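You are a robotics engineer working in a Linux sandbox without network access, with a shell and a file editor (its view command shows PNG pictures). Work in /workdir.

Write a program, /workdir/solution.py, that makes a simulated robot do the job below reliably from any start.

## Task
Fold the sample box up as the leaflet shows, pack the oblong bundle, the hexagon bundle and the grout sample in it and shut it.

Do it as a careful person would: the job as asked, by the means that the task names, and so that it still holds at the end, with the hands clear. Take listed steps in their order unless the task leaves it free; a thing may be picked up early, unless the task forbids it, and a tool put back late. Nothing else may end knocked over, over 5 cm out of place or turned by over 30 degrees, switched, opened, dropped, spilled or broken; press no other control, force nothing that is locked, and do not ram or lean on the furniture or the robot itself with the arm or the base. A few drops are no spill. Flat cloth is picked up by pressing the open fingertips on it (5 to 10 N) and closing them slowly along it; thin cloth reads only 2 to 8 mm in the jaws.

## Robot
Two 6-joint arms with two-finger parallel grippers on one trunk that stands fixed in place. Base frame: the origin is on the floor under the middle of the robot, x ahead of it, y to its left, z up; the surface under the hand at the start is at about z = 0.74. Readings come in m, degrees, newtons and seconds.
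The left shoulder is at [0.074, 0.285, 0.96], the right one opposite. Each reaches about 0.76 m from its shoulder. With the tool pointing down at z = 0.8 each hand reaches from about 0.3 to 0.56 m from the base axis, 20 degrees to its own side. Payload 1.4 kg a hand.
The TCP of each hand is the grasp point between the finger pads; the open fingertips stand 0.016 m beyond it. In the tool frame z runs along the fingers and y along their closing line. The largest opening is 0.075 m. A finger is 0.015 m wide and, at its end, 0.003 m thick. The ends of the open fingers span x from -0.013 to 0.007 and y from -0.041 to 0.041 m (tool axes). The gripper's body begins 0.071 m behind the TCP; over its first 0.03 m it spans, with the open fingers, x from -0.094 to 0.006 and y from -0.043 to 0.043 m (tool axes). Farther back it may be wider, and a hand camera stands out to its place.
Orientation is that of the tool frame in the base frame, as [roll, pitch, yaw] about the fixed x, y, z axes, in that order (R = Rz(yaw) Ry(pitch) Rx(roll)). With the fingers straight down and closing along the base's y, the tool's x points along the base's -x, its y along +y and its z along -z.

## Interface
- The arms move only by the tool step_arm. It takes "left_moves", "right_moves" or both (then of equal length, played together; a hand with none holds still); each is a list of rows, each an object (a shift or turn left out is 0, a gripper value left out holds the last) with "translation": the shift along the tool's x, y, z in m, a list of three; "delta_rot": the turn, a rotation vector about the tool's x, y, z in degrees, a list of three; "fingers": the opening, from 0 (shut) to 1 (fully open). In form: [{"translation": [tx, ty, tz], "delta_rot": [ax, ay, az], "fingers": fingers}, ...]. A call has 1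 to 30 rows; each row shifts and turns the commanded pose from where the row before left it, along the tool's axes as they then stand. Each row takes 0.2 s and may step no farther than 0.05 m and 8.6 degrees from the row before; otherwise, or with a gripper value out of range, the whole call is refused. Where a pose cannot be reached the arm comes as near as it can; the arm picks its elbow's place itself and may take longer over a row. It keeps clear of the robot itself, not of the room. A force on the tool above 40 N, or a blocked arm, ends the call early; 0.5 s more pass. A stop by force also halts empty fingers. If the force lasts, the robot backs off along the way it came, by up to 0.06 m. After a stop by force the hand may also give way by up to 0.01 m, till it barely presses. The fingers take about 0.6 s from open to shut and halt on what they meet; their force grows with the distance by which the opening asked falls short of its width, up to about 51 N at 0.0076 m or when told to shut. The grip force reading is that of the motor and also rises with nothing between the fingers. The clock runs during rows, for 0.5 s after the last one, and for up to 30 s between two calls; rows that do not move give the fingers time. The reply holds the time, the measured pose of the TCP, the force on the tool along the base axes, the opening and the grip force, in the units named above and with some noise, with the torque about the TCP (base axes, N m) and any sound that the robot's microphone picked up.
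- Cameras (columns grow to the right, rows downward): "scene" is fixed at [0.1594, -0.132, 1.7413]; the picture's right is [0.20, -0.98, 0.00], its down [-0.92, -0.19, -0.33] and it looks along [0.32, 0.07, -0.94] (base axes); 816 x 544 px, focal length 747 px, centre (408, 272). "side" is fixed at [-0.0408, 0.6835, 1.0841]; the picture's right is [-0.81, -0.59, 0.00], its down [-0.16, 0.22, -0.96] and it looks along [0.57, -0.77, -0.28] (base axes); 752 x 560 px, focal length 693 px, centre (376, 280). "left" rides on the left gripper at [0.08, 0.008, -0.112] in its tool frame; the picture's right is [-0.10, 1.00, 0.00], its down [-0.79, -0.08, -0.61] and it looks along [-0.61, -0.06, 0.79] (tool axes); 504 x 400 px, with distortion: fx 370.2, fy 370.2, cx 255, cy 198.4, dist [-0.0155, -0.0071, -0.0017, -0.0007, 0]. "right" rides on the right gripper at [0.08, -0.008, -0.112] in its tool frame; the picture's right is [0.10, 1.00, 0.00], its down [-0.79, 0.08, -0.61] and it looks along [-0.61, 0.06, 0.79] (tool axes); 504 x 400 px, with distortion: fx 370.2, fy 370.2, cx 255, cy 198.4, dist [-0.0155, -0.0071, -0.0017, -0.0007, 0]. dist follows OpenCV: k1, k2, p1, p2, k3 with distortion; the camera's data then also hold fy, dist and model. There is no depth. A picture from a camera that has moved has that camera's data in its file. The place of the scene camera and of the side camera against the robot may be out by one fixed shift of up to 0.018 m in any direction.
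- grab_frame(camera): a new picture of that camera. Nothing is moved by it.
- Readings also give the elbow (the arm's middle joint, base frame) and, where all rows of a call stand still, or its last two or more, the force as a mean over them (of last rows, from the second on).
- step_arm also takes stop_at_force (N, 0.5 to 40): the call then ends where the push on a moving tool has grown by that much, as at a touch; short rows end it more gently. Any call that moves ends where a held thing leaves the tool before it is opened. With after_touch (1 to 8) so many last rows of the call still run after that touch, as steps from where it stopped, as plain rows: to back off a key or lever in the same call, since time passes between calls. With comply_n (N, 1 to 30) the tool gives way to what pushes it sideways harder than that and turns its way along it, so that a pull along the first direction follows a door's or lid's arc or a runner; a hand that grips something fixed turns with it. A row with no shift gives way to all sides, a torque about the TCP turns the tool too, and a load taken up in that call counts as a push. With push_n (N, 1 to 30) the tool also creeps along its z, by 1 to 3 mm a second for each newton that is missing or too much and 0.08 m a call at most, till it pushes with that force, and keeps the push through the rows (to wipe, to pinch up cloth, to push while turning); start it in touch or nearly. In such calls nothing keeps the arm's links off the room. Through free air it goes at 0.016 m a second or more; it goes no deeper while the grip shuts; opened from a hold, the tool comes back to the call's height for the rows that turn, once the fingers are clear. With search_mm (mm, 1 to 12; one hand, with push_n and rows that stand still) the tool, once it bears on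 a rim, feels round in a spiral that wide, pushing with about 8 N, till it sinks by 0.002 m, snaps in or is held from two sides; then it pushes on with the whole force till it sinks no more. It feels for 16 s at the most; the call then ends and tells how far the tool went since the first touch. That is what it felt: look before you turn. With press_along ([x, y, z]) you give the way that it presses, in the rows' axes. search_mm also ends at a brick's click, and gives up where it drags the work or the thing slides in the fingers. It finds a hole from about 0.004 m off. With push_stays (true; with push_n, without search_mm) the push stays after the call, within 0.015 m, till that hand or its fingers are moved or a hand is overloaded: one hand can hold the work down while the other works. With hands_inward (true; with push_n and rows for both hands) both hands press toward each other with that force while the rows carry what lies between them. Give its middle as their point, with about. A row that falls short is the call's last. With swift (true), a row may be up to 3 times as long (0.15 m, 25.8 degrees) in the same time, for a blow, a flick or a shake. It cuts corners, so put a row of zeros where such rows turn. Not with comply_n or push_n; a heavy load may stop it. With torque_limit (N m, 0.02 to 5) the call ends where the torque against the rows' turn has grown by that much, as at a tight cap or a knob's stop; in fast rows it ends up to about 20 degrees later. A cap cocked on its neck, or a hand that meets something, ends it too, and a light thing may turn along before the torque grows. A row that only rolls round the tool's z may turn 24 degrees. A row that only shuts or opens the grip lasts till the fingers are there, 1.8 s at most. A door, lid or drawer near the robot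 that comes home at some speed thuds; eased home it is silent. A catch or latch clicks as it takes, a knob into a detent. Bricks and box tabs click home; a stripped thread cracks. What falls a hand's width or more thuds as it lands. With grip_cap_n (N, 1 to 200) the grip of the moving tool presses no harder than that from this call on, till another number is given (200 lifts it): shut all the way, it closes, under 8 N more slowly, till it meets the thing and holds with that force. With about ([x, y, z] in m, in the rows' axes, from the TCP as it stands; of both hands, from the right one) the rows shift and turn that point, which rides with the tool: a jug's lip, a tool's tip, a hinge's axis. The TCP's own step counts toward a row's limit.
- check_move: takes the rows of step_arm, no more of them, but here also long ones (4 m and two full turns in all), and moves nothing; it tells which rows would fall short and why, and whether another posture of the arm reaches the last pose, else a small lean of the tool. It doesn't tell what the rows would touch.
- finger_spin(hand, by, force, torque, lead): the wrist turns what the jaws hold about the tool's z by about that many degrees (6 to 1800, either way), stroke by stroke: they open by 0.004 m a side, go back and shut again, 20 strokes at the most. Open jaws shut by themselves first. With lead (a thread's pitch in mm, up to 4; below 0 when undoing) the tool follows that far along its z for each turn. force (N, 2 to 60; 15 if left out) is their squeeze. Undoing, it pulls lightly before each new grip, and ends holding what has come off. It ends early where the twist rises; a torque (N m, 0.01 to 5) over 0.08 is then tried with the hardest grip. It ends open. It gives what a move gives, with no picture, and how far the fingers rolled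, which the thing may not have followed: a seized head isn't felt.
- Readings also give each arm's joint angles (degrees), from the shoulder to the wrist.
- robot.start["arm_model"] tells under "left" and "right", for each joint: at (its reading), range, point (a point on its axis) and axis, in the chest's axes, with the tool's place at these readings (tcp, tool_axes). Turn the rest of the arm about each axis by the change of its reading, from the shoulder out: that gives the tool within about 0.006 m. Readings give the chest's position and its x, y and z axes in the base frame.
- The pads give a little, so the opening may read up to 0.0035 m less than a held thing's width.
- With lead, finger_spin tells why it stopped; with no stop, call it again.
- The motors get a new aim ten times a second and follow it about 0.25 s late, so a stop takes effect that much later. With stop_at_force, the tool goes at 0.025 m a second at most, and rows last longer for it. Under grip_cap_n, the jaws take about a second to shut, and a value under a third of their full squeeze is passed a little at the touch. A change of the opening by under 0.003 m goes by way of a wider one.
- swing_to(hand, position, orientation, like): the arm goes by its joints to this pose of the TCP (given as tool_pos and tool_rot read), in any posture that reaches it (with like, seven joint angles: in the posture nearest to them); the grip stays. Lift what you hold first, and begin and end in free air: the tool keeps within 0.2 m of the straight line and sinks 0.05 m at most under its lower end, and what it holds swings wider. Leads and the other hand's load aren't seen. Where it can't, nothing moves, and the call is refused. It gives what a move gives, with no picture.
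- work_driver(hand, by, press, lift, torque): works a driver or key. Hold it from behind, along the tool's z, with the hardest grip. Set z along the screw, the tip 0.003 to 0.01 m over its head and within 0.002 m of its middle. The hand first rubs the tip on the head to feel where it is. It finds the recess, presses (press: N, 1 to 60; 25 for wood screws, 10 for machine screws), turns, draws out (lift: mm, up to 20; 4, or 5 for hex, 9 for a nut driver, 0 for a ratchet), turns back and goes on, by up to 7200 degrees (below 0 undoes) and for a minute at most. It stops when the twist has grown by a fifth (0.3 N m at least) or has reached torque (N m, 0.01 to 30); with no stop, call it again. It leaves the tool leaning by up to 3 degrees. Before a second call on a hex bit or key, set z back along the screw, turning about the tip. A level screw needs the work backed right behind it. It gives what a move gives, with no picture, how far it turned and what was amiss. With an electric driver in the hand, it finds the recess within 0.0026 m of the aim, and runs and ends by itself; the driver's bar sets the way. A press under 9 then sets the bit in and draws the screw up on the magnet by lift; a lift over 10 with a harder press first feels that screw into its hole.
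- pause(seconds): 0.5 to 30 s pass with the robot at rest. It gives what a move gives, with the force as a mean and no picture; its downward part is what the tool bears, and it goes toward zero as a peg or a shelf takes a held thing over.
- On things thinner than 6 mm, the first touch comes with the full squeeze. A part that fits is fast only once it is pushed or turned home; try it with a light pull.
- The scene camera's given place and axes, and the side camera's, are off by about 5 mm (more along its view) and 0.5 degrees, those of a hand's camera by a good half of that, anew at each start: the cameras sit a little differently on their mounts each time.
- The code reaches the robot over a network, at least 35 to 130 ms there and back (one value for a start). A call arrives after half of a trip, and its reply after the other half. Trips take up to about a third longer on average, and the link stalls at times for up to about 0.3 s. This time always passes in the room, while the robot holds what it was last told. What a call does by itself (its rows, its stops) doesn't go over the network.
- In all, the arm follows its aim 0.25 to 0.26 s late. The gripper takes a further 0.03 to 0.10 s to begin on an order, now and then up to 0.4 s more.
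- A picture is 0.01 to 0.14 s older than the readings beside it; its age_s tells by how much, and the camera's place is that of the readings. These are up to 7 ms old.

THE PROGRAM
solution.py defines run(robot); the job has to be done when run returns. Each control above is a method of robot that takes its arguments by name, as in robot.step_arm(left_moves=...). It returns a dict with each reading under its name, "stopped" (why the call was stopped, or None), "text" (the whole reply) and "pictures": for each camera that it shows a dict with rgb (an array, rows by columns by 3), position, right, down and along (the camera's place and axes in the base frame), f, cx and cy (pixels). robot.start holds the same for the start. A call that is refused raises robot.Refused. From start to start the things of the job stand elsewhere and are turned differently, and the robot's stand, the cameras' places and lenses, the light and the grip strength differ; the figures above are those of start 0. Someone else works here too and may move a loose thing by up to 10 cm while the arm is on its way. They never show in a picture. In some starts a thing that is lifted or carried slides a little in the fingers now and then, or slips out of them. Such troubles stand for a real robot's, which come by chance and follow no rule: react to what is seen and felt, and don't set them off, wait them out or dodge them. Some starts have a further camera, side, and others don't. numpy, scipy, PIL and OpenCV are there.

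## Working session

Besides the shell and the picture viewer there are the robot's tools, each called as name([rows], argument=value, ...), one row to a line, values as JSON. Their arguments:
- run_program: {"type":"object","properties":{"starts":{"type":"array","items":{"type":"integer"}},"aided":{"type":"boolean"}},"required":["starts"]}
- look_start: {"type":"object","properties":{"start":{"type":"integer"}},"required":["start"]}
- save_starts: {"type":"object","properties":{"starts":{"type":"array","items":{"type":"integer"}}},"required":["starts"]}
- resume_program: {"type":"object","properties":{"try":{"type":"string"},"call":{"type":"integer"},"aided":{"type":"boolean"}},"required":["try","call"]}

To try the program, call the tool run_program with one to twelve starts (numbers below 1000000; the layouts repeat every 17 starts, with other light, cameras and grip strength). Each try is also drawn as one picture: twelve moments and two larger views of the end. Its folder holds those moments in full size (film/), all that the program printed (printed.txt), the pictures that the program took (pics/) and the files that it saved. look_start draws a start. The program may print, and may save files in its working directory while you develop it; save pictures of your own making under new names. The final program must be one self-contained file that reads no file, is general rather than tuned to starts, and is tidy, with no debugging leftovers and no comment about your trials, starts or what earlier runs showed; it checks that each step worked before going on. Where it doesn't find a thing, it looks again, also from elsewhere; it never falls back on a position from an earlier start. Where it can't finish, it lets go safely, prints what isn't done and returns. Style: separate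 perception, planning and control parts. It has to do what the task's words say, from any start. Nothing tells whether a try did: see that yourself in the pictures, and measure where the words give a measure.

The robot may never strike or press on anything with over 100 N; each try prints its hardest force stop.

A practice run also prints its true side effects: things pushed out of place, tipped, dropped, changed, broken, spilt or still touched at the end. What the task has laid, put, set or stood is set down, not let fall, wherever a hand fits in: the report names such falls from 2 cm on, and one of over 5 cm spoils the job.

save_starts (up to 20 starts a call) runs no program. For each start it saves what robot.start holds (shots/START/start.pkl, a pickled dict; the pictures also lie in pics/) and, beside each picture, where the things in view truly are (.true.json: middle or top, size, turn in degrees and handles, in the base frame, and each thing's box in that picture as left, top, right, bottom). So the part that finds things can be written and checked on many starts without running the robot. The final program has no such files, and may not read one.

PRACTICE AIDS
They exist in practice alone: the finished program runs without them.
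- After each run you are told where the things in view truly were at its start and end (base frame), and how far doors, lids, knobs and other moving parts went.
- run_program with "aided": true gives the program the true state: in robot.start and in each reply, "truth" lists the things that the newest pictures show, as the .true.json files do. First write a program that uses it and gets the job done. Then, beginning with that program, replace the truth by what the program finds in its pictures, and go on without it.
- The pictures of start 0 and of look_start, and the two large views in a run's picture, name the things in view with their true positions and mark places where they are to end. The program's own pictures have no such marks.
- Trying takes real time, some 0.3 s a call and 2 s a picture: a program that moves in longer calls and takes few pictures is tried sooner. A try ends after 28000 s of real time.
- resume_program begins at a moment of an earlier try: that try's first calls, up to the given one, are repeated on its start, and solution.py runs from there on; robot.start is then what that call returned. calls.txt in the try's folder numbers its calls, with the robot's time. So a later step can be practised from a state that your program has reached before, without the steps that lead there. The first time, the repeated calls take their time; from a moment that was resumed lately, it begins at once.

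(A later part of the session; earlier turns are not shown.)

```bash
cd /workdir; cat dev/see.py
```

```text
# ----------------------------------------------------------------------------- perception

TABLE = 0.74


class View:
    """One picture with its camera's data. 'tint' is log(red/blue): high on card, low on the table."""

    def __init__(self, name, picture, joints=None):
        self.name, self.joints, self.rgb = name, joints, picture["rgb"]
        axes = np.array([picture[k] for k in ("right", "down", "along")], float).T
        self.given = pose(Rot.from_matrix(axes).as_matrix(), picture["position"])
        self.f, self.centre = picture["f"], np.array([picture["cx"], picture["cy"]]) - 0.5
        self.focal = np.array([self.f, picture.get("fy", self.f)])
        self.dist = np.array(picture.get("dist", np.zeros(5)), float)
        self.size = np.array(self.rgb.shape[1::-1])
        smooth = cv2.GaussianBlur(self.rgb.astype(np.float32), (0, 0), 0.7)
        self.warmth = smooth[..., 0] - smooth[..., 2]
        self.tint = np.log(smooth[..., 0] + 12) - np.log(smooth[..., 2] + 12)
        self.light = np.log(smooth.mean(2) + 12)

    def project(self, camera, points):
        local = (np.asarray(points, float) - camera[:3, 3]) @ camera[:3, :3]
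        xy = np.clip(local[..., :2] / np.maximum(local[..., 2:], 1e-3), -1.5, 1.5)
        x, y = xy[..., 0], xy[..., 1]
        k1, k2, p1, p2, k3 = self.dist
        r = x * x + y * y
        gain = 1 + r * (k1 + r * (k2 + r * k3))
        bent = np.stack([x * gain + 2 * p1 * x * y + p2 * (r + 2 * x * x),
                         y * gain + p1 * (r + 2 * y * y) + 2 * p2 * x * y], -1)
        return bent * self.focal + self.centre, local[..., 2]

    def rays(self, camera, pixels):
        K = np.array([[self.focal[0], 0, self.centre[0]], [0, self.focal[1], self.centre[1]], [0, 0, 1]])
        xy = cv2.undistortPoints(np.asarray(pixels, float).reshape(-1, 1, 2), K, self.dist).reshape(-1, 2)
        return np.column_stack([xy, np.ones(len(xy))]) @ camera[:3, :3].T

    def holds(self, pixels, border=3):
        return ((pixels > border) & (pixels < self.size - 1 - border)).all(-1)

    @staticmethod
    def sample(image, pixels, outside=np.nan):
        pixels = np.asarray(pixels, np.float32)
        return cv2.remap(image, pixels[..., 0], pixels[..., 1], cv2.INTER_LINEAR,
                         borderMode=cv2.BORDER_CONSTANT, borderValue=outside)


class Edges:
    """Points along all the edges of the blank's panels."""

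    def __init__(self, spacing=0.004):
        self.names = list(PANELS)
        rings = [(i, PANELS[n][3]) for i, n in enumerate(self.names)] + [(0, s[::-1]) for s in SLOTS]
        rows = []
        for panel, ring in rings:
            for a, b in zip(ring, np.roll(ring, -1, 0)):
                count = int(np.linalg.norm(b - a) / spacing)
                t = unit(b - a + 1e-12)
                rows += [(panel, *(a + (b - a) * (i + 0.5) / count), t[1], -t[0]) for i in range(count)]
        rows = np.array(rows)
        self.panel, self.point, self.out = rows[:, 0].astype(int), rows[:, 1:3], rows[:, 3:5]
        self.hulls = []
        for name in self.names:
            hull = cv2.convexHull(np.float32(PANELS[name][3]))[:, 0].astype(float)
            normal = unit(np.roll(hull, -1, 0) - hull)[:, ::-1] * [1, -1]
            self.hulls.append((normal, (normal * hull).sum(1)))
        beyond = self.point + 0.0007 * self.out
        self.neighbour = np.full(len(rows), -1)
        for i in range(len(self.names)):
            self.neighbour[self.inside(i, beyond) & (self.panel != i)] = i
        self.carried_by = {}
        for crease in CREASES:
            family = {crease}
            for name, (parent, *_) in PANELS.items():
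                if parent in family:
                    family.add(name)
            self.carried_by[crease] = np.array([n in family for n in self.names])

    def inside(self, panel, points, margin=0.0):
        normal, offset = self.hulls[panel]
        return (points @ normal.T - offset < margin).all(-1)

    def first_hits(self, frames, eye, targets, skip=None):
        """For rays from the eye through the targets: the first panel met (or -1) and at what share of the way."""
        share, which = np.full(len(targets), np.inf), np.full(len(targets), -1)
        for i, frame in enumerate(frames):
            back = inv(frame)
            e, d = apply(back, eye), (targets - eye) @ back[:3, :3].T
            for z in (0.0, CARD):
                s = (z - e[2]) / np.where(np.abs(d[:, 2]) < 1e-9, 1e-9, d[:, 2])
                at = e[:2] + s[:, None] * d[:, :2]
                hit = (s > 0) & (s < share) & self.inside(i, at)
                if skip is not None:
                    hit &= skip != i
                share[hit], which[hit] = s[hit], i
        return which, share


EDGES = Edges()


class Belief:
    """Gaussian estimate (mm, degrees) of the box's place, its creases and the errors of arms and cameras."""

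    PLAY = np.array([0.4, 0.3, 0.5, 0.7, 0.9, 0.7])

    def __init__(self, arms, mounts):
        self.arms, self.mounts = arms, mounts
        spreads = {"box": [300, 300, 90]}
        spreads.update({crease: [0.2] for crease in CREASES})
        spreads.update({camera: [12, 12, 12, 0.6, 0.6, 0.6] for camera in ("scene", "side")})
        for hand in HANDS:
            spreads.update({hand + " offset": [1.5, 2, 2, 3.5, 3.5, 4], hand + " play": self.PLAY,
                            hand + " mount": [2.5, 2.5, 2.5, 0.3, 0.3, 0.3]})
        self.part, count = {}, 0
        for name, spread in spreads.items():
            self.part[name] = slice(count, count + len(spread))
            count += len(spread)
        self.mean = np.zeros(count)
        self.cov = np.diag(np.concatenate(list(spreads.values())) ** 2.0)

    def get(self, name, x=None):
        return (self.mean if x is None else x)[self.part[name]]

    def spread(self, name):
        return np.sqrt(np.diag(self.cov)[self.part[name]])

    def reset(self, name, value, spread):
        s = self.part[name]
        self.mean[s], self.cov[s, :], self.cov[:, s] = value, 0, 0
        self.cov[s, s] = np.diag(np.broadcast_to(spread, s.stop - s.start) ** 2.0)

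    def loosen(self, name, spread):
        s = self.part[name]
        self.cov[s, s] += np.diag(np.broadcast_to(spread, s.stop - s.start) ** 2.0)

    def arm_moved(self, hand, kept):
        s = self.part[hand + " play"]
        self.mean[s] *= kept
        self.cov[s, :] *= kept
        self.cov[:, s] *= kept
        self.loosen(hand + " play", self.PLAY * np.sqrt(1 - kept ** 2))

    def box(self, x=None):
        px, py, yaw = self.get("box", x)
        return pose(turn(Z, yaw), [px / 1000, py / 1000, TABLE])

    def angle(self, crease):
        return float(self.get(crease)[0])

    def angles(self, x=None):
        return {crease: float(self.get(crease, x)[0]) for crease in CREASES}

    def frames(self, x=None):
        box = self.box(x)
        return [box @ frame for frame in panel_frames(self.angles(x)).values()]

    def joint_error(self, hand, x=None):
        return self.get(hand + " offset", x) + self.get(hand + " play", x)

    def camera(self, view, x=None):
        if view.name not in HANDS:
            fix = self.get(view.name, x)
            return pose(cv2.Rodrigues(np.radians(fix[3:]))[0] @ view.given[:3, :3], view.given[:3, 3] + fix[:3] / 1000)
        return self.arms[view.name].forward(view.joints + self.joint_error(view.name, x)) @ self.mount(view.name, x)

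    def mount(self, hand, x=None):
        fix, given = self.get(hand + " mount", x), self.mounts[hand]
        return pose(cv2.Rodrigues(np.radians(fix[3:]))[0] @ given[:3, :3], given[:3, 3] + fix[:3] / 1000)

    def slopes(self, view, x, points, pulls, panels):
        """How each residual changes with the estimate, given how it changes ('pulls') as its point moves."""
        J = np.zeros((len(points), len(x)))
        moment = np.cross(points, pulls)

        def spin(origin, axes):
            return np.radians(moment @ axes.T + pulls @ np.cross(origin, axes).T)

        if panels is not None:
            J[:, self.part["box"]] = np.column_stack([pulls[:, :2] / 1000, spin(self.box(x)[:3, 3], Z[None])])
            frames = dict(zip(PANELS, self.frames(x)))
            for crease in CREASES:
                _, point, axis, _ = PANELS[crease]
                turning = spin(apply(frames[crease], [*point, CARD / 2]), (frames[crease][:3, :3] @ axis)[None])
                J[:, self.part[crease]] = turning * EDGES.carried_by[crease][panels, None]
        eye = self.camera(view, x)[:3, 3]
        if view.name in HANDS:
            arm, joints = self.arms[view.name], view.joints + self.joint_error(view.name, x)
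            J[:, self.part[view.name + " offset"]] = J[:, self.part[view.name + " play"]] = -spin(*arm.axes(joints))
            axes = arm.forward(joints)[:3, :3].T
            J[:, self.part[view.name + " mount"]] = -np.column_stack([pulls @ axes.T / 1000, spin(eye, axes)])
        else:
            J[:, self.part[view.name]] = -np.column_stack([pulls / 1000, spin(eye, np.eye(3))])
        return J

    def solve(self, x, J, residual, weight):
        """One Gauss-Newton step from x against the prior; gives the new estimate and its covariance."""
        prior = np.linalg.inv(self.cov)
        cov = np.linalg.inv(prior + (J.T * weight) @ J)
        return x - cov @ (prior @ (x - self.mean) + J.T @ (weight * residual)), (cov + cov.T) / 2

    def surprise(self, x):
        return float((x - self.mean) @ np.linalg.solve(self.cov, x - self.mean))


class Outline:
    """The edges of the box that a view should show, for one estimate."""

    def __init__(self, belief, view, x, hidden=None):
        camera, frames = belief.camera(view, x), np.array(belief.frames(x))
        eye, F = camera[:3, 3], frames[EDGES.panel]
        local = np.einsum("nji,nj->ni", F[:, :3, :3], eye - F[:, :3, 3])
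        cut_seen = ((local[:, :2] - EDGES.point) * EDGES.out).sum(1) > 0
        height = np.where(cut_seen == (local[:, 2] > CARD / 2), 0.0, CARD)
        carry = lambda v: np.einsum("nij,nj->ni", F[:, :3, :3], v)
        points = carry(at_height(EDGES.point, height)) + F[:, :3, 3]
        along = carry(at_height(EDGES.out[:, ::-1] * [-1, 1], 0))
        across = unit(np.cross(along, points - eye))
        middle = carry(at_height(EDGES.point - 0.002 * EDGES.out, CARD / 2)) + F[:, :3, 3]
        across *= np.sign(((points - middle) * across).sum(1))[:, None]
        pixels, depth = view.project(camera, points)
        step = view.project(camera, points + 0.001 * along)[0] - pixels
        keep = view.holds(pixels, -30) & (depth > 0.03) & (np.linalg.norm(step, axis=1) > 0.3 * view.f * 0.001 / depth)
        if hidden is not None:
            keep[keep] &= ~hidden(eye, points[keep])
        index = np.flatnonzero(keep)
        share = EDGES.first_hits(frames, eye, points[index] + 0.0003 * across[index], EDGES.panel[index])[1]
        index = index[share > 1 - 0.002 / depth[index]]
        self.index, self.points, self.pixels, self.panel = index, points[index], pixels[index], EDGES.panel[index]
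        self.scale = view.f * 0.001 / depth[index]
        normal = unit(step[index][:, ::-1] * [1, -1])
        moved = view.project(camera, self.points + 0.001 * across[index])[0] - self.pixels
        self.normal = normal * np.sign((moved * normal).sum(1))[:, None]
        self.pulls = across[index] * np.abs((moved * normal).sum(1))[:, None] * 1000
        reach = np.maximum(0.0025, 0.003 / self.scale)[:, None]
        self.behind, share = EDGES.first_hits(frames, eye, self.points + reach * across[index], self.panel)
        self.gap = (share - 1) * depth[index]
        self.rim = self.behind < 0
        self.density = np.linalg.norm(step[index], axis=1) * 4


def find_rims(view, outline, reach):
    """Along each edge point's normal, the offset (px) to the nearest step from card to table."""
    span = int(np.ceil(reach.max())) + 3
    s = np.arange(-span, span + 0.01, 0.5)
    line = outline.pixels[:, None] + outline.normal[:, None] * s[None, :, None]
    warmth, tint = view.sample(view.warmth, line), view.sample(view.tint, line)
    drop = np.where((tint[:, :-12] > 0.15) & (tint[:, 12:] < -0.12), warmth[:, 5:-7] - warmth[:, 7:-5], 0)
    return best_peaks(np.nan_to_num(drop), s[6:-6], reach, 4)


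def best_peaks(strength, s, reach, least):
    peak = np.zeros(strength.shape, bool)
    peak[:, 1:-1] = (strength[:, 1:-1] >= strength[:, :-2]) & (strength[:, 1:-1] > strength[:, 2:])
    score = strength * (peak & (strength > least) & (np.abs(s) <= reach[:, None])) * np.exp(-(s / reach[:, None]) ** 2)
    i, k = np.arange(len(score)), np.clip(score.argmax(1), 1, len(s) - 2)
    a, b, c = strength[i, k - 1], strength[i, k], strength[i, k + 1]
    offset = s[k] + np.clip((a - c) / np.minimum(a - 2 * b + c, -1e-6), -1, 1) * (s[1] - s[0]) / 2
    return offset, score[i, k] > 0


def refine(belief, view, x, reaches, hidden):
    """Pull the box's edges onto the picture's, searching ever nearer; gives estimate, covariance and support."""
    cov, support = belief.cov, 0.0
    for reach in reaches:
        outline = Outline(belief, view, x, hidden)
        if len(outline.index) < 5:
            break
        J = belief.slopes(view, x, outline.points, outline.pulls, outline.panel)
        offset, found = find_rims(view, outline, np.full(len(J), float(reach)))
        found &= outline.rim
        noise = 1.2 + 0.5 * outline.scale + 0.25 * reach
        base = found * np.minimum(1, outline.density / 5) / noise ** 2
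        left = offset
        for width in (0.6 * reach, 0.3 * reach, 0.2 * reach):
            new, cov = belief.solve(x, J, -offset, base / (1 + (left / max(width, 0.7)) ** 2))
            left = offset - J @ (new - x)
        x, support = new, float((found * np.minimum(1, outline.density / 5) * (np.abs(left) < 1.0)).sum())
    return x, cov, support


def rough_guesses(belief, view, hidden, count=3, trials=1500):
    """Estimates drawn from the belief under which the box's outline best parts card from table."""
    outline = Outline(belief, view, belief.mean, hidden)
    rim = np.flatnonzero(outline.rim)
    if len(rim) < 10:
        return []
    rim = rim[::max(1, len(rim) // 150)]
    points, camera = outline.points[rim], belief.camera(view)
    depth = (points - camera[:3, 3]) @ camera[:3, 2]
    flow = []
    for k in (0, 1):
        slope = (outline.pixels[rim, k] - view.centre[k]) / view.f
        pulls = view.f * (camera[:3, k] - slope[:, None] * camera[:3, 2]) / depth[:, None]
        flow.append(belief.slopes(view, belief.mean, points, pulls, outline.panel[rim]))
    flow = np.stack(flow, -1)
    root = np.linalg.cholesky(belief.cov)
    doubt = np.sqrt((np.einsum("nxk,xy->nyk", flow, root) ** 2).sum((1, 2))).mean()
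    if doubt < 3:
        return []
    kind = (view.tint > 0.2).astype(np.float32) - (view.tint < -0.15)
    random, guesses = np.random.default_rng(0), np.zeros((1, len(root)))
    for shrink in (1.0, 0.4, 0.15):
        gap = max(2.0, 0.3 * doubt * shrink)
        blurred = cv2.GaussianBlur(kind, (0, 0), gap / 2)
        draws = guesses[random.integers(len(guesses), size=trials)] + shrink * random.normal(size=(trials, len(root)))
        pixels = outline.pixels[rim] + np.einsum("nxk,tx->tnk", flow, draws @ root.T)
        inner, outer = (view.sample(blurred, pixels + s * gap * outline.normal[rim], 0) for s in (-1, 1))
        guesses = draws[np.argsort(-np.minimum(inner, -outer).clip(0).sum(1))[:12]]
    return list(belief.mean + guesses[:count] @ root.T)


def fit_box(belief, view, hidden=None, least=25):
    """Update the belief from one view. Tells whether enough of the box's edges were matched."""
    starts = [belief.mean] + rough_guesses(belief, view, hidden)
    fits = [refine(belief, view, x, (14, 9, 6, 4, 3), hidden) for x in starts]
    x, cov, support = max(fits, key=lambda fit: fit[2] - 0.5 * belief.surprise(fit[0]))
    if support - 0.5 * belief.surprise(x) < least:
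        return False
    belief.mean, belief.cov = x, cov
    return True


def top_view(view, camera, image, height, step, outside=0):
    """The image laid onto a level plane in front of the robot; rows follow y, columns x."""
    xs, ys = np.arange(0.0, 0.95, step), np.arange(-0.65, 0.75, step)
    grid = np.stack([*np.meshgrid(xs, ys), np.full((len(ys), len(xs)), height)], -1)
    return view.sample(image, view.project(camera, grid)[0], outside), grid


def find_blank(belief, view):
    """Search the whole table for the flat blank; gives (x mm, y mm, yaw) and the share of it that was seen."""
    step, half = 0.005, 76
    tint, grid = top_view(view, belief.camera(view), view.tint, TABLE, step)
    kind = np.pad((tint > 0.25).astype(np.float32) - (tint < -0.15), half)
    best = (-np.inf, None)
    for yaw in range(-180, 180, 3):
        shape = np.zeros((2 * half + 1,) * 2, np.uint8)
        for *_, ring in PANELS.values():
            cv2.fillPoly(shape, [np.int32(16 * (ring @ turn(Z, yaw)[:2, :2].T / step + half))], 1, shift=4)
        pattern = 2.0 * shape - cv2.dilate(shape, np.ones((9, 9)))
        score = cv2.matchTemplate(kind, np.float32(pattern), cv2.TM_CCORR) / np.abs(pattern).sum()
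        at = np.unravel_index(score.argmax(), score.shape)
        best = max(best, (score[at], (*(1000 * grid[at][:2]), yaw)), key=lambda b: b[0])
    return best[1], best[0]
```

```bash
cd /workdir; cat dev/ctl.py dev/devh.py dev/e3.py
```

```text
# ----------------------------------------------------------------------------- control

STIFFNESS = np.radians([80.0, 80.0, 80.0, 10.0, 10.0, 10.0])
FRICTION_LAG = np.array([0.3, 0.8, 0.6, 0.6, 0.5, 0.5])


class Step:
    """A true pose for the tool, the force it is to exert there (at a point given in tool axes) and its opening."""

    def __init__(self, tool, force=(0, 0, 0), at=(0, 0, 0.016), fingers=None):
        self.tool, self.force, self.at, self.fingers = tool, np.array(force, float), np.array(at, float), fingers


class Hand:
    """One arm: turns true poses into commands, making up for its joints' offsets, friction and softness."""

    def __init__(self, name, arm, reading):
        self.name, self.arm = name, arm
        self.read(reading)
        self.command, self.aimed, self.way = self.reading, self.joints, np.zeros(6)
        self.lag = np.array([-FRICTION_LAG, FRICTION_LAG])
        self.trim = np.zeros(6)
        self.last = None

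    def read(self, reply):
        angles = Rot.from_euler("xyz", reply[self.name + "_tool_rot"], degrees=True)
        self.reading = pose(angles.as_matrix(), reply[self.name + "_tool_pos"])
        self.joints = self.arm.inverse(self.reading)[0][0]
        self.width, self.force = reply[self.name + "_width"], np.array(reply[self.name + "_force"])

    def load(self, joints, step):
        """The joints' deflection (degrees) that exerts the step's force."""
        points, axes = self.arm.axes(joints)
        return np.cross(axes, apply(step.tool, step.at) - points) @ step.force / STIFFNESS

    def row(self, step, error):
        true = self.arm.inverse(step.tool)[0][0]
        joints = true - error
        change = joints - self.aimed
        self.way = np.clip(self.way + change / 0.15, -1, 1)
        self.trim *= np.exp(-np.abs(change) / 3)
        self.aimed, self.last = joints, step
        lead = self.lag[0] + (self.lag[1] - self.lag[0]) * (self.way + 1) / 2
        limits = self.arm.range
        goal = np.clip(joints + lead + self.trim + self.load(true, step), limits[:, 0] + 0.3, limits[:, 1] - 0.3)
        return self.arm.forward(goal)


class Rig:
    """The robot with what it believes: moves both arms along true poses and takes pictures."""

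    def __init__(self, robot):
        self.robot, start = robot, robot.start
        chest = pose(np.array(start["chest axes"]).T, start["chest position"])
        self.hands = {h: Hand(h, Arm(start["arm_model"][h], chest), start) for h in HANDS}
        self.cameras = list(start["pictures"])
        mounts = {h: inv(self.hands[h].reading) @ View(h, start["pictures"][h]).given for h in HANDS}
        self.belief = Belief({h: self.hands[h].arm for h in HANDS}, mounts)
        self.heard = ""

    def tool(self, name):
        hand = self.hands[name]
        return hand.arm.forward(hand.joints + self.belief.joint_error(name))

    def view(self, camera, picture=None):
        picture = picture or self.robot.grab_frame(camera=camera)["pictures"][camera]
        view = View(camera, picture)
        if camera in HANDS:
            view.joints = self.hands[camera].arm.inverse(view.given @ inv(self.belief.mounts[camera]))[0][0]
        return view

    def _fill(self, name, steps, speed):
        """Steps at the rows' pace, blended between the given ones."""
        hand, out = self.hands[name], []
        before = hand.last or Step(self.tool(name))
        for step in steps:
            way = np.linalg.norm(step.tool[:3, 3] - before.tool[:3, 3])
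            angle = np.linalg.norm(rotvec(before.tool[:3, :3].T @ step.tool[:3, :3]))
            push = np.linalg.norm(step.force - before.force)
            count = int(np.ceil(max(way / (0.2 * speed), angle / min(7.0, 2.5 + 40 * speed), push / 4, 1) - 1e-6))
            for s in (np.arange(count) + 1) / count:
                out.append(Step(blend(before.tool, step.tool, s), before.force * (1 - s) + step.force * s,
                                step.at if step.force.any() else before.at, step.fingers))
            before = step
        return out

    def move(self, speed=0.15, options=None, **ways):
        """Move one hand or both through their steps. Tells whether the move ran to its end."""
        steps = {name: self._fill(name, [s if isinstance(s, Step) else Step(s) for s in
                                         (way if isinstance(way, list) else [way])], speed)
                 for name, way in ways.items()}
        count = max(map(len, steps.values()))
        goals, before = {}, {name: self.hands[name].joints for name in steps}
        for name, way in steps.items():
            way += way[-1:] * (count - len(way))
            hand, error = self.hands[name], self.belief.joint_error(name)
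            goals[name] = [(hand.row(step, error), step.fingers) for step in way]
        done = self._send(goals, options or {})
        for name in steps:
            self.belief.arm_moved(name, float(np.exp(-np.abs(self.hands[name].joints - before[name]).max() / 40)))
        return done

    def _send(self, goals, options):
        rows = {name: [] for name in goals}
        for goal in zip(*goals.values()):
            deltas = [inv(self.hands[name].command) @ T for name, (T, _) in zip(goals, goal)]
            parts = int(max(max(np.linalg.norm(D[:3, 3]) / 0.049, np.linalg.norm(rotvec(D[:3, :3])) / 8.5) for D in deltas)) + 1
            for name, (T, fingers) in zip(goals, goal):
                hand = self.hands[name]
                origin = hand.command
                for i in range(parts):
                    target = blend(origin, T, (i + 1) / parts)
                    D, hand.command = inv(hand.command) @ target, target
                    rows[name].append({"translation": D[:3, 3].tolist(), "delta_rot": rotvec(D[:3, :3]).tolist()})
                    if fingers is not None:
                        rows[name][-1]["fingers"] = float(fingers)
        for first in range(0, len(next(iter(rows.values()))), 30):
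            reply = self.robot.step_arm(**{n + "_moves": r[first:first + 30] for n, r in rows.items()}, **options)
            self.note(reply)
            if reply["stopped"]:
                for name in goals:
                    self.forget_command(name)
                return False
        return True

    def note(self, reply):
        self.heard += str(reply.get("sound", ""))
        for hand in self.hands.values():
            hand.read(reply)

    def forget_command(self, name):
        hand = self.hands[name]
        hand.command, hand.aimed, hand.way, hand.last = hand.reading, hand.joints, np.zeros(6), None
        hand.trim = np.zeros(6)

    def learn_friction(self, name):
        """After a free move: what each joint still lacks tells its friction in the direction it came from."""
        hand = self.hands[name]
        lack = np.clip(hand.aimed - hand.joints + hand.trim, -0.6, 0.6)
        hand.lag += 0.3 * lack * np.array([hand.way < -0.99, hand.way > 0.99])
        hand.trim -= 0.3 * lack * (np.abs(hand.way) > 0.99)

    def miss(self, name, point=(0, 0, 0.016)):
        return apply(self.hands[name].last.tool, point) - apply(self.tool(name), point)

    def settle(self, *names, within=0.0015, tries=3):
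        """Nudge the joints that rest off their aim until the fingertips are where they were sent."""
        for _ in range(tries):
            goals = {}
            for name in names:
                if np.linalg.norm(self.miss(name)) > within:
                    hand, error = self.hands[name], self.belief.joint_error(name)
                    hand.row(hand.last, error)
                    lack = hand.aimed - hand.joints
                    lack = np.clip(lack, -1, 1) * (np.abs(lack) > 0.08)
                    same = np.sign(lack) * hand.way > 0.5
                    hand.trim += np.where(same, lack, 0.3 * lack)
                    hand.way = np.where(same | (lack == 0), hand.way, np.clip(hand.way + 1.4 * np.sign(lack), -1, 1))
                    goals[name] = [(hand.row(hand.last, error), None)]
            if not goals:
                return
            self._send(goals, {})

import pickle, time
np.set_printoptions(precision=1,suppress=True,linewidth=200)
LOG=open('log.txt','w',buffering=1)
def print(*a): LOG.write(' '.join(map(str,a))+'\n')
TN={'front wall':'front','wall top':'top','inner wall':'inner','back wall':'back','lid flap':'flap','lid':'lid'}
for a,b in(('left','near'),('right','far')): TN.update({a+' side':b,a+' front ear':b+' front ear',a+' back ear':b+' back ear',a+' lid wing':b+' wing'})
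class Spy:
    """dev wrapper: counts calls, keeps truth and a record"""
    def __init__(s,robot):
        s.robot=robot;s.start=robot.start;s.Refused=robot.Refused;s.n=0;s.T={};s.fresh={};s.r=robot.start;s.note(robot.start);s.rig=None;s.pics=0
    def note(s,r):
        s.fresh={}
        for t in r.get('truth') or []:
            n=t['name'].replace('sample box ','');s.T[TN.get(n,n)]=t;s.fresh[TN.get(n,n)]=t
    def __getattr__(s,k):
        def f(**kw):
            r=getattr(s.robot,k)(**kw);s.n+=1
            if r.get('pictures'): s.note(r)
            if 'time_s' in r: s.r=r
            known=('time_s','tool_pos','tool_rot','force','torque','width','joint','elbow','chest','taken')
            extra=[l for l in r['text'].split('\n') if not any(k in l.split(':')[0] for k in known)]
            if extra or r['stopped']: print('  >>',s.n,r['stopped'],extra)
            return r
        return f
def status(rig,tag='',*hands):
    B=inv(rig.belief.box())
    for h in hands or HANDS:
        H=rig.hands[h]
        if H.last is None: continue
        print(f"{rig.robot.n} t={rig.robot.r['time_s']} {tag} {h[0]} tip",1000*apply(B@rig.tool(h),[0,0,.016]),'miss',1000*B[:3,:3]@rig.miss(h),'dq',H.aimed-H.joints,'F',B[:3,:3]@H.force,'w %.1f'%(1000*H.width))
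def overlay(belief,view,hidden=None):
    im=view.rgb.copy();o=Outline(belief,view,belief.mean,hidden)
    for p,r in zip(o.pixels,o.rim): cv2.circle(im,tuple(np.round(p).astype(int).tolist()),0,(255,0,0) if r else (0,255,0),-1)
    return im
def record(rig,view,before,ok,hidden=None):
    spy=rig.robot;b=rig.belief
    pickle.dump(dict(view={k:v for k,v in view.__dict__.items() if k in('name','joints','rgb','given','f','centre','focal','dist','size')},before=before,after=(b.mean,b.cov),truth=spy.fresh,hands={h:(H.joints,H.width,H.way) for h,H in rig.hands.items()},mounts=b.mounts),open(f'v{spy.n:03d}_{view.name}.pkl','wb'))
    cv2.imwrite(f'o{spy.n:03d}_{view.name}.jpg',overlay(b,view,hidden)[...,::-1],[cv2.IMWRITE_JPEG_QUALITY,92])
    t=spy.fresh.get('sample box')
    ang=' '.join(f"{''.join(w[0] for w in c.split()) if ' ' in c else c}={b.angle(c):.0f}"+(f"/{spy.fresh[c]['now']:.0f}" if c in spy.fresh else '') for c in CREASES if abs(b.angle(c))>1.5 or abs(spy.fresh.get(c,{}).get('now',0))>1.5)
    print(spy.n,'LOOK',view.name,'ok' if ok else 'NO',b.get('box'),(t['centre'][:2],t['yaw'],t['tilt']) if t else '',ang)
def look(rig,*cams,cheat=True):
    for c in cams:
        v=rig.view(c);b=rig.belief
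        if cheat:
            for k,t in rig.robot.fresh.items():
                if k in CREASES: b.reset(k,t['now'],0.3)
        before=(b.mean.copy(),b.cov.copy());ok=fit_box(b,v);record(rig,v,before,ok)
def lean(az,tilt):
    a,t=np.radians(az),np.radians(tilt)
    return np.array([-np.cos(a)*np.sin(t),-np.sin(a)*np.sin(t),-np.cos(t)])
def tipat(rig,p,along,xh,tip=(0,0,0.016)):
    B=rig.belief.box();R=B[:3,:3]@aim(along,xh)
    return pose(R,apply(B,p)-R@tip)
def begin(robot):
    rig=Rig(Spy(robot));b=rig.belief
    v=rig.view('scene',robot.start['pictures']['scene'])
    at,sc=find_blank(b,v);print('blank',at,sc);b.reset('box',at,[15,15,2]);print(fit_box(b,v),b.get('box'))
    for h in HANDS:
        v=rig.view(h,robot.start['pictures'][h]);before=(b.mean.copy(),b.cov.copy());record(rig,v,before,fit_box(b,v))
    return rig
def run(robot):
    rig=begin(robot);b=rig.belief
    for i,(vl,vr,tl,xh) in enumerate([(0.16,-0.1,0,-X),(0.2,-0.14,15,turn(Z,40)@-X),(0.15,-0.1,15,turn(Z,-40)@-X)]):
        rig.move(left=tipat(rig,[-0.04,vl,0.12],lean(120,tl),xh),right=tipat(rig,[-0.04,vr,0.12],lean(-120,tl),xh))
        for h in HANDS: rig.learn_friction(h)
        status(rig,'cal');look(rig,'left','right')
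    B=b.box();D=lambda *v:B[:3,:3]@np.array(v,float)
    L=lambda z:tipat(rig,[0.02,0.035,z],lean(110,22),turn(Z,110)@X)
    tip=np.array([0,0.0375,0.016])
    def R(u,z,tilt=15):
        R_=aim(lean(180,tilt),-Y);s=-np.sign(R_[0,1])
        return tipat(rig,[u,-0.04,z],lean(180,tilt),-Y,tip*[1,s,1]),tip*[1,s,1]
    def S(u,z,f=(0,0,0),tilt=15):
        T,at=R(u,z,tilt);return Step(T,D(*f),at)
    rig.move(left=L(0.08),right=S(-0.15,0.08));rig.move(left=L(0.02),right=S(-0.15,0.02));status(rig,'hover');look(rig,'left','right')
    rig.settle('left','right');status(rig,'settled');look(rig,'left','right')
    rig.move(0.04,left=[L(0.003),Step(L(0.003),[0,0,-15])],right=[S(-0.149,0),S(-0.149,0,(0,0,-2))]);status(rig,'down');look(rig,'right')
    rig.move(0.02,right=[S(-0.1425,0,(1,0,-1.5)),S(-0.1425,0,(5,0,-1.5))]);status(rig,'push');look(rig,'right')
    def arc(a,f=4,r=0.051,ft=0.0,tilt=15):
        c,s=np.cos(np.radians(a)),np.sin(np.radians(a))
        return S(-0.0915-r*c,r*s,(f*c+ft*s,0,-f*s+ft*c),tilt)
    rig.move(0.05,right=[arc(a,5,ft=.5) for a in (0,8,16,24)]);status(rig,'arc24','right');look(rig,'right','side')
    rig.move(0.05,right=[arc(a,4,ft=.5) for a in (32,40,50)]);status(rig,'arc50','right');look(rig,'right','side')
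    rig.move(0.05,right=[arc(50,0),S(-0.155,0.04)]);status(rig,'off','right');look(rig,'right','side')
    rig.move(0.05,right=[S(-0.155,0.003),S(-0.13,0.003)]);status(rig,'under','right');look(rig,'right','side')
```

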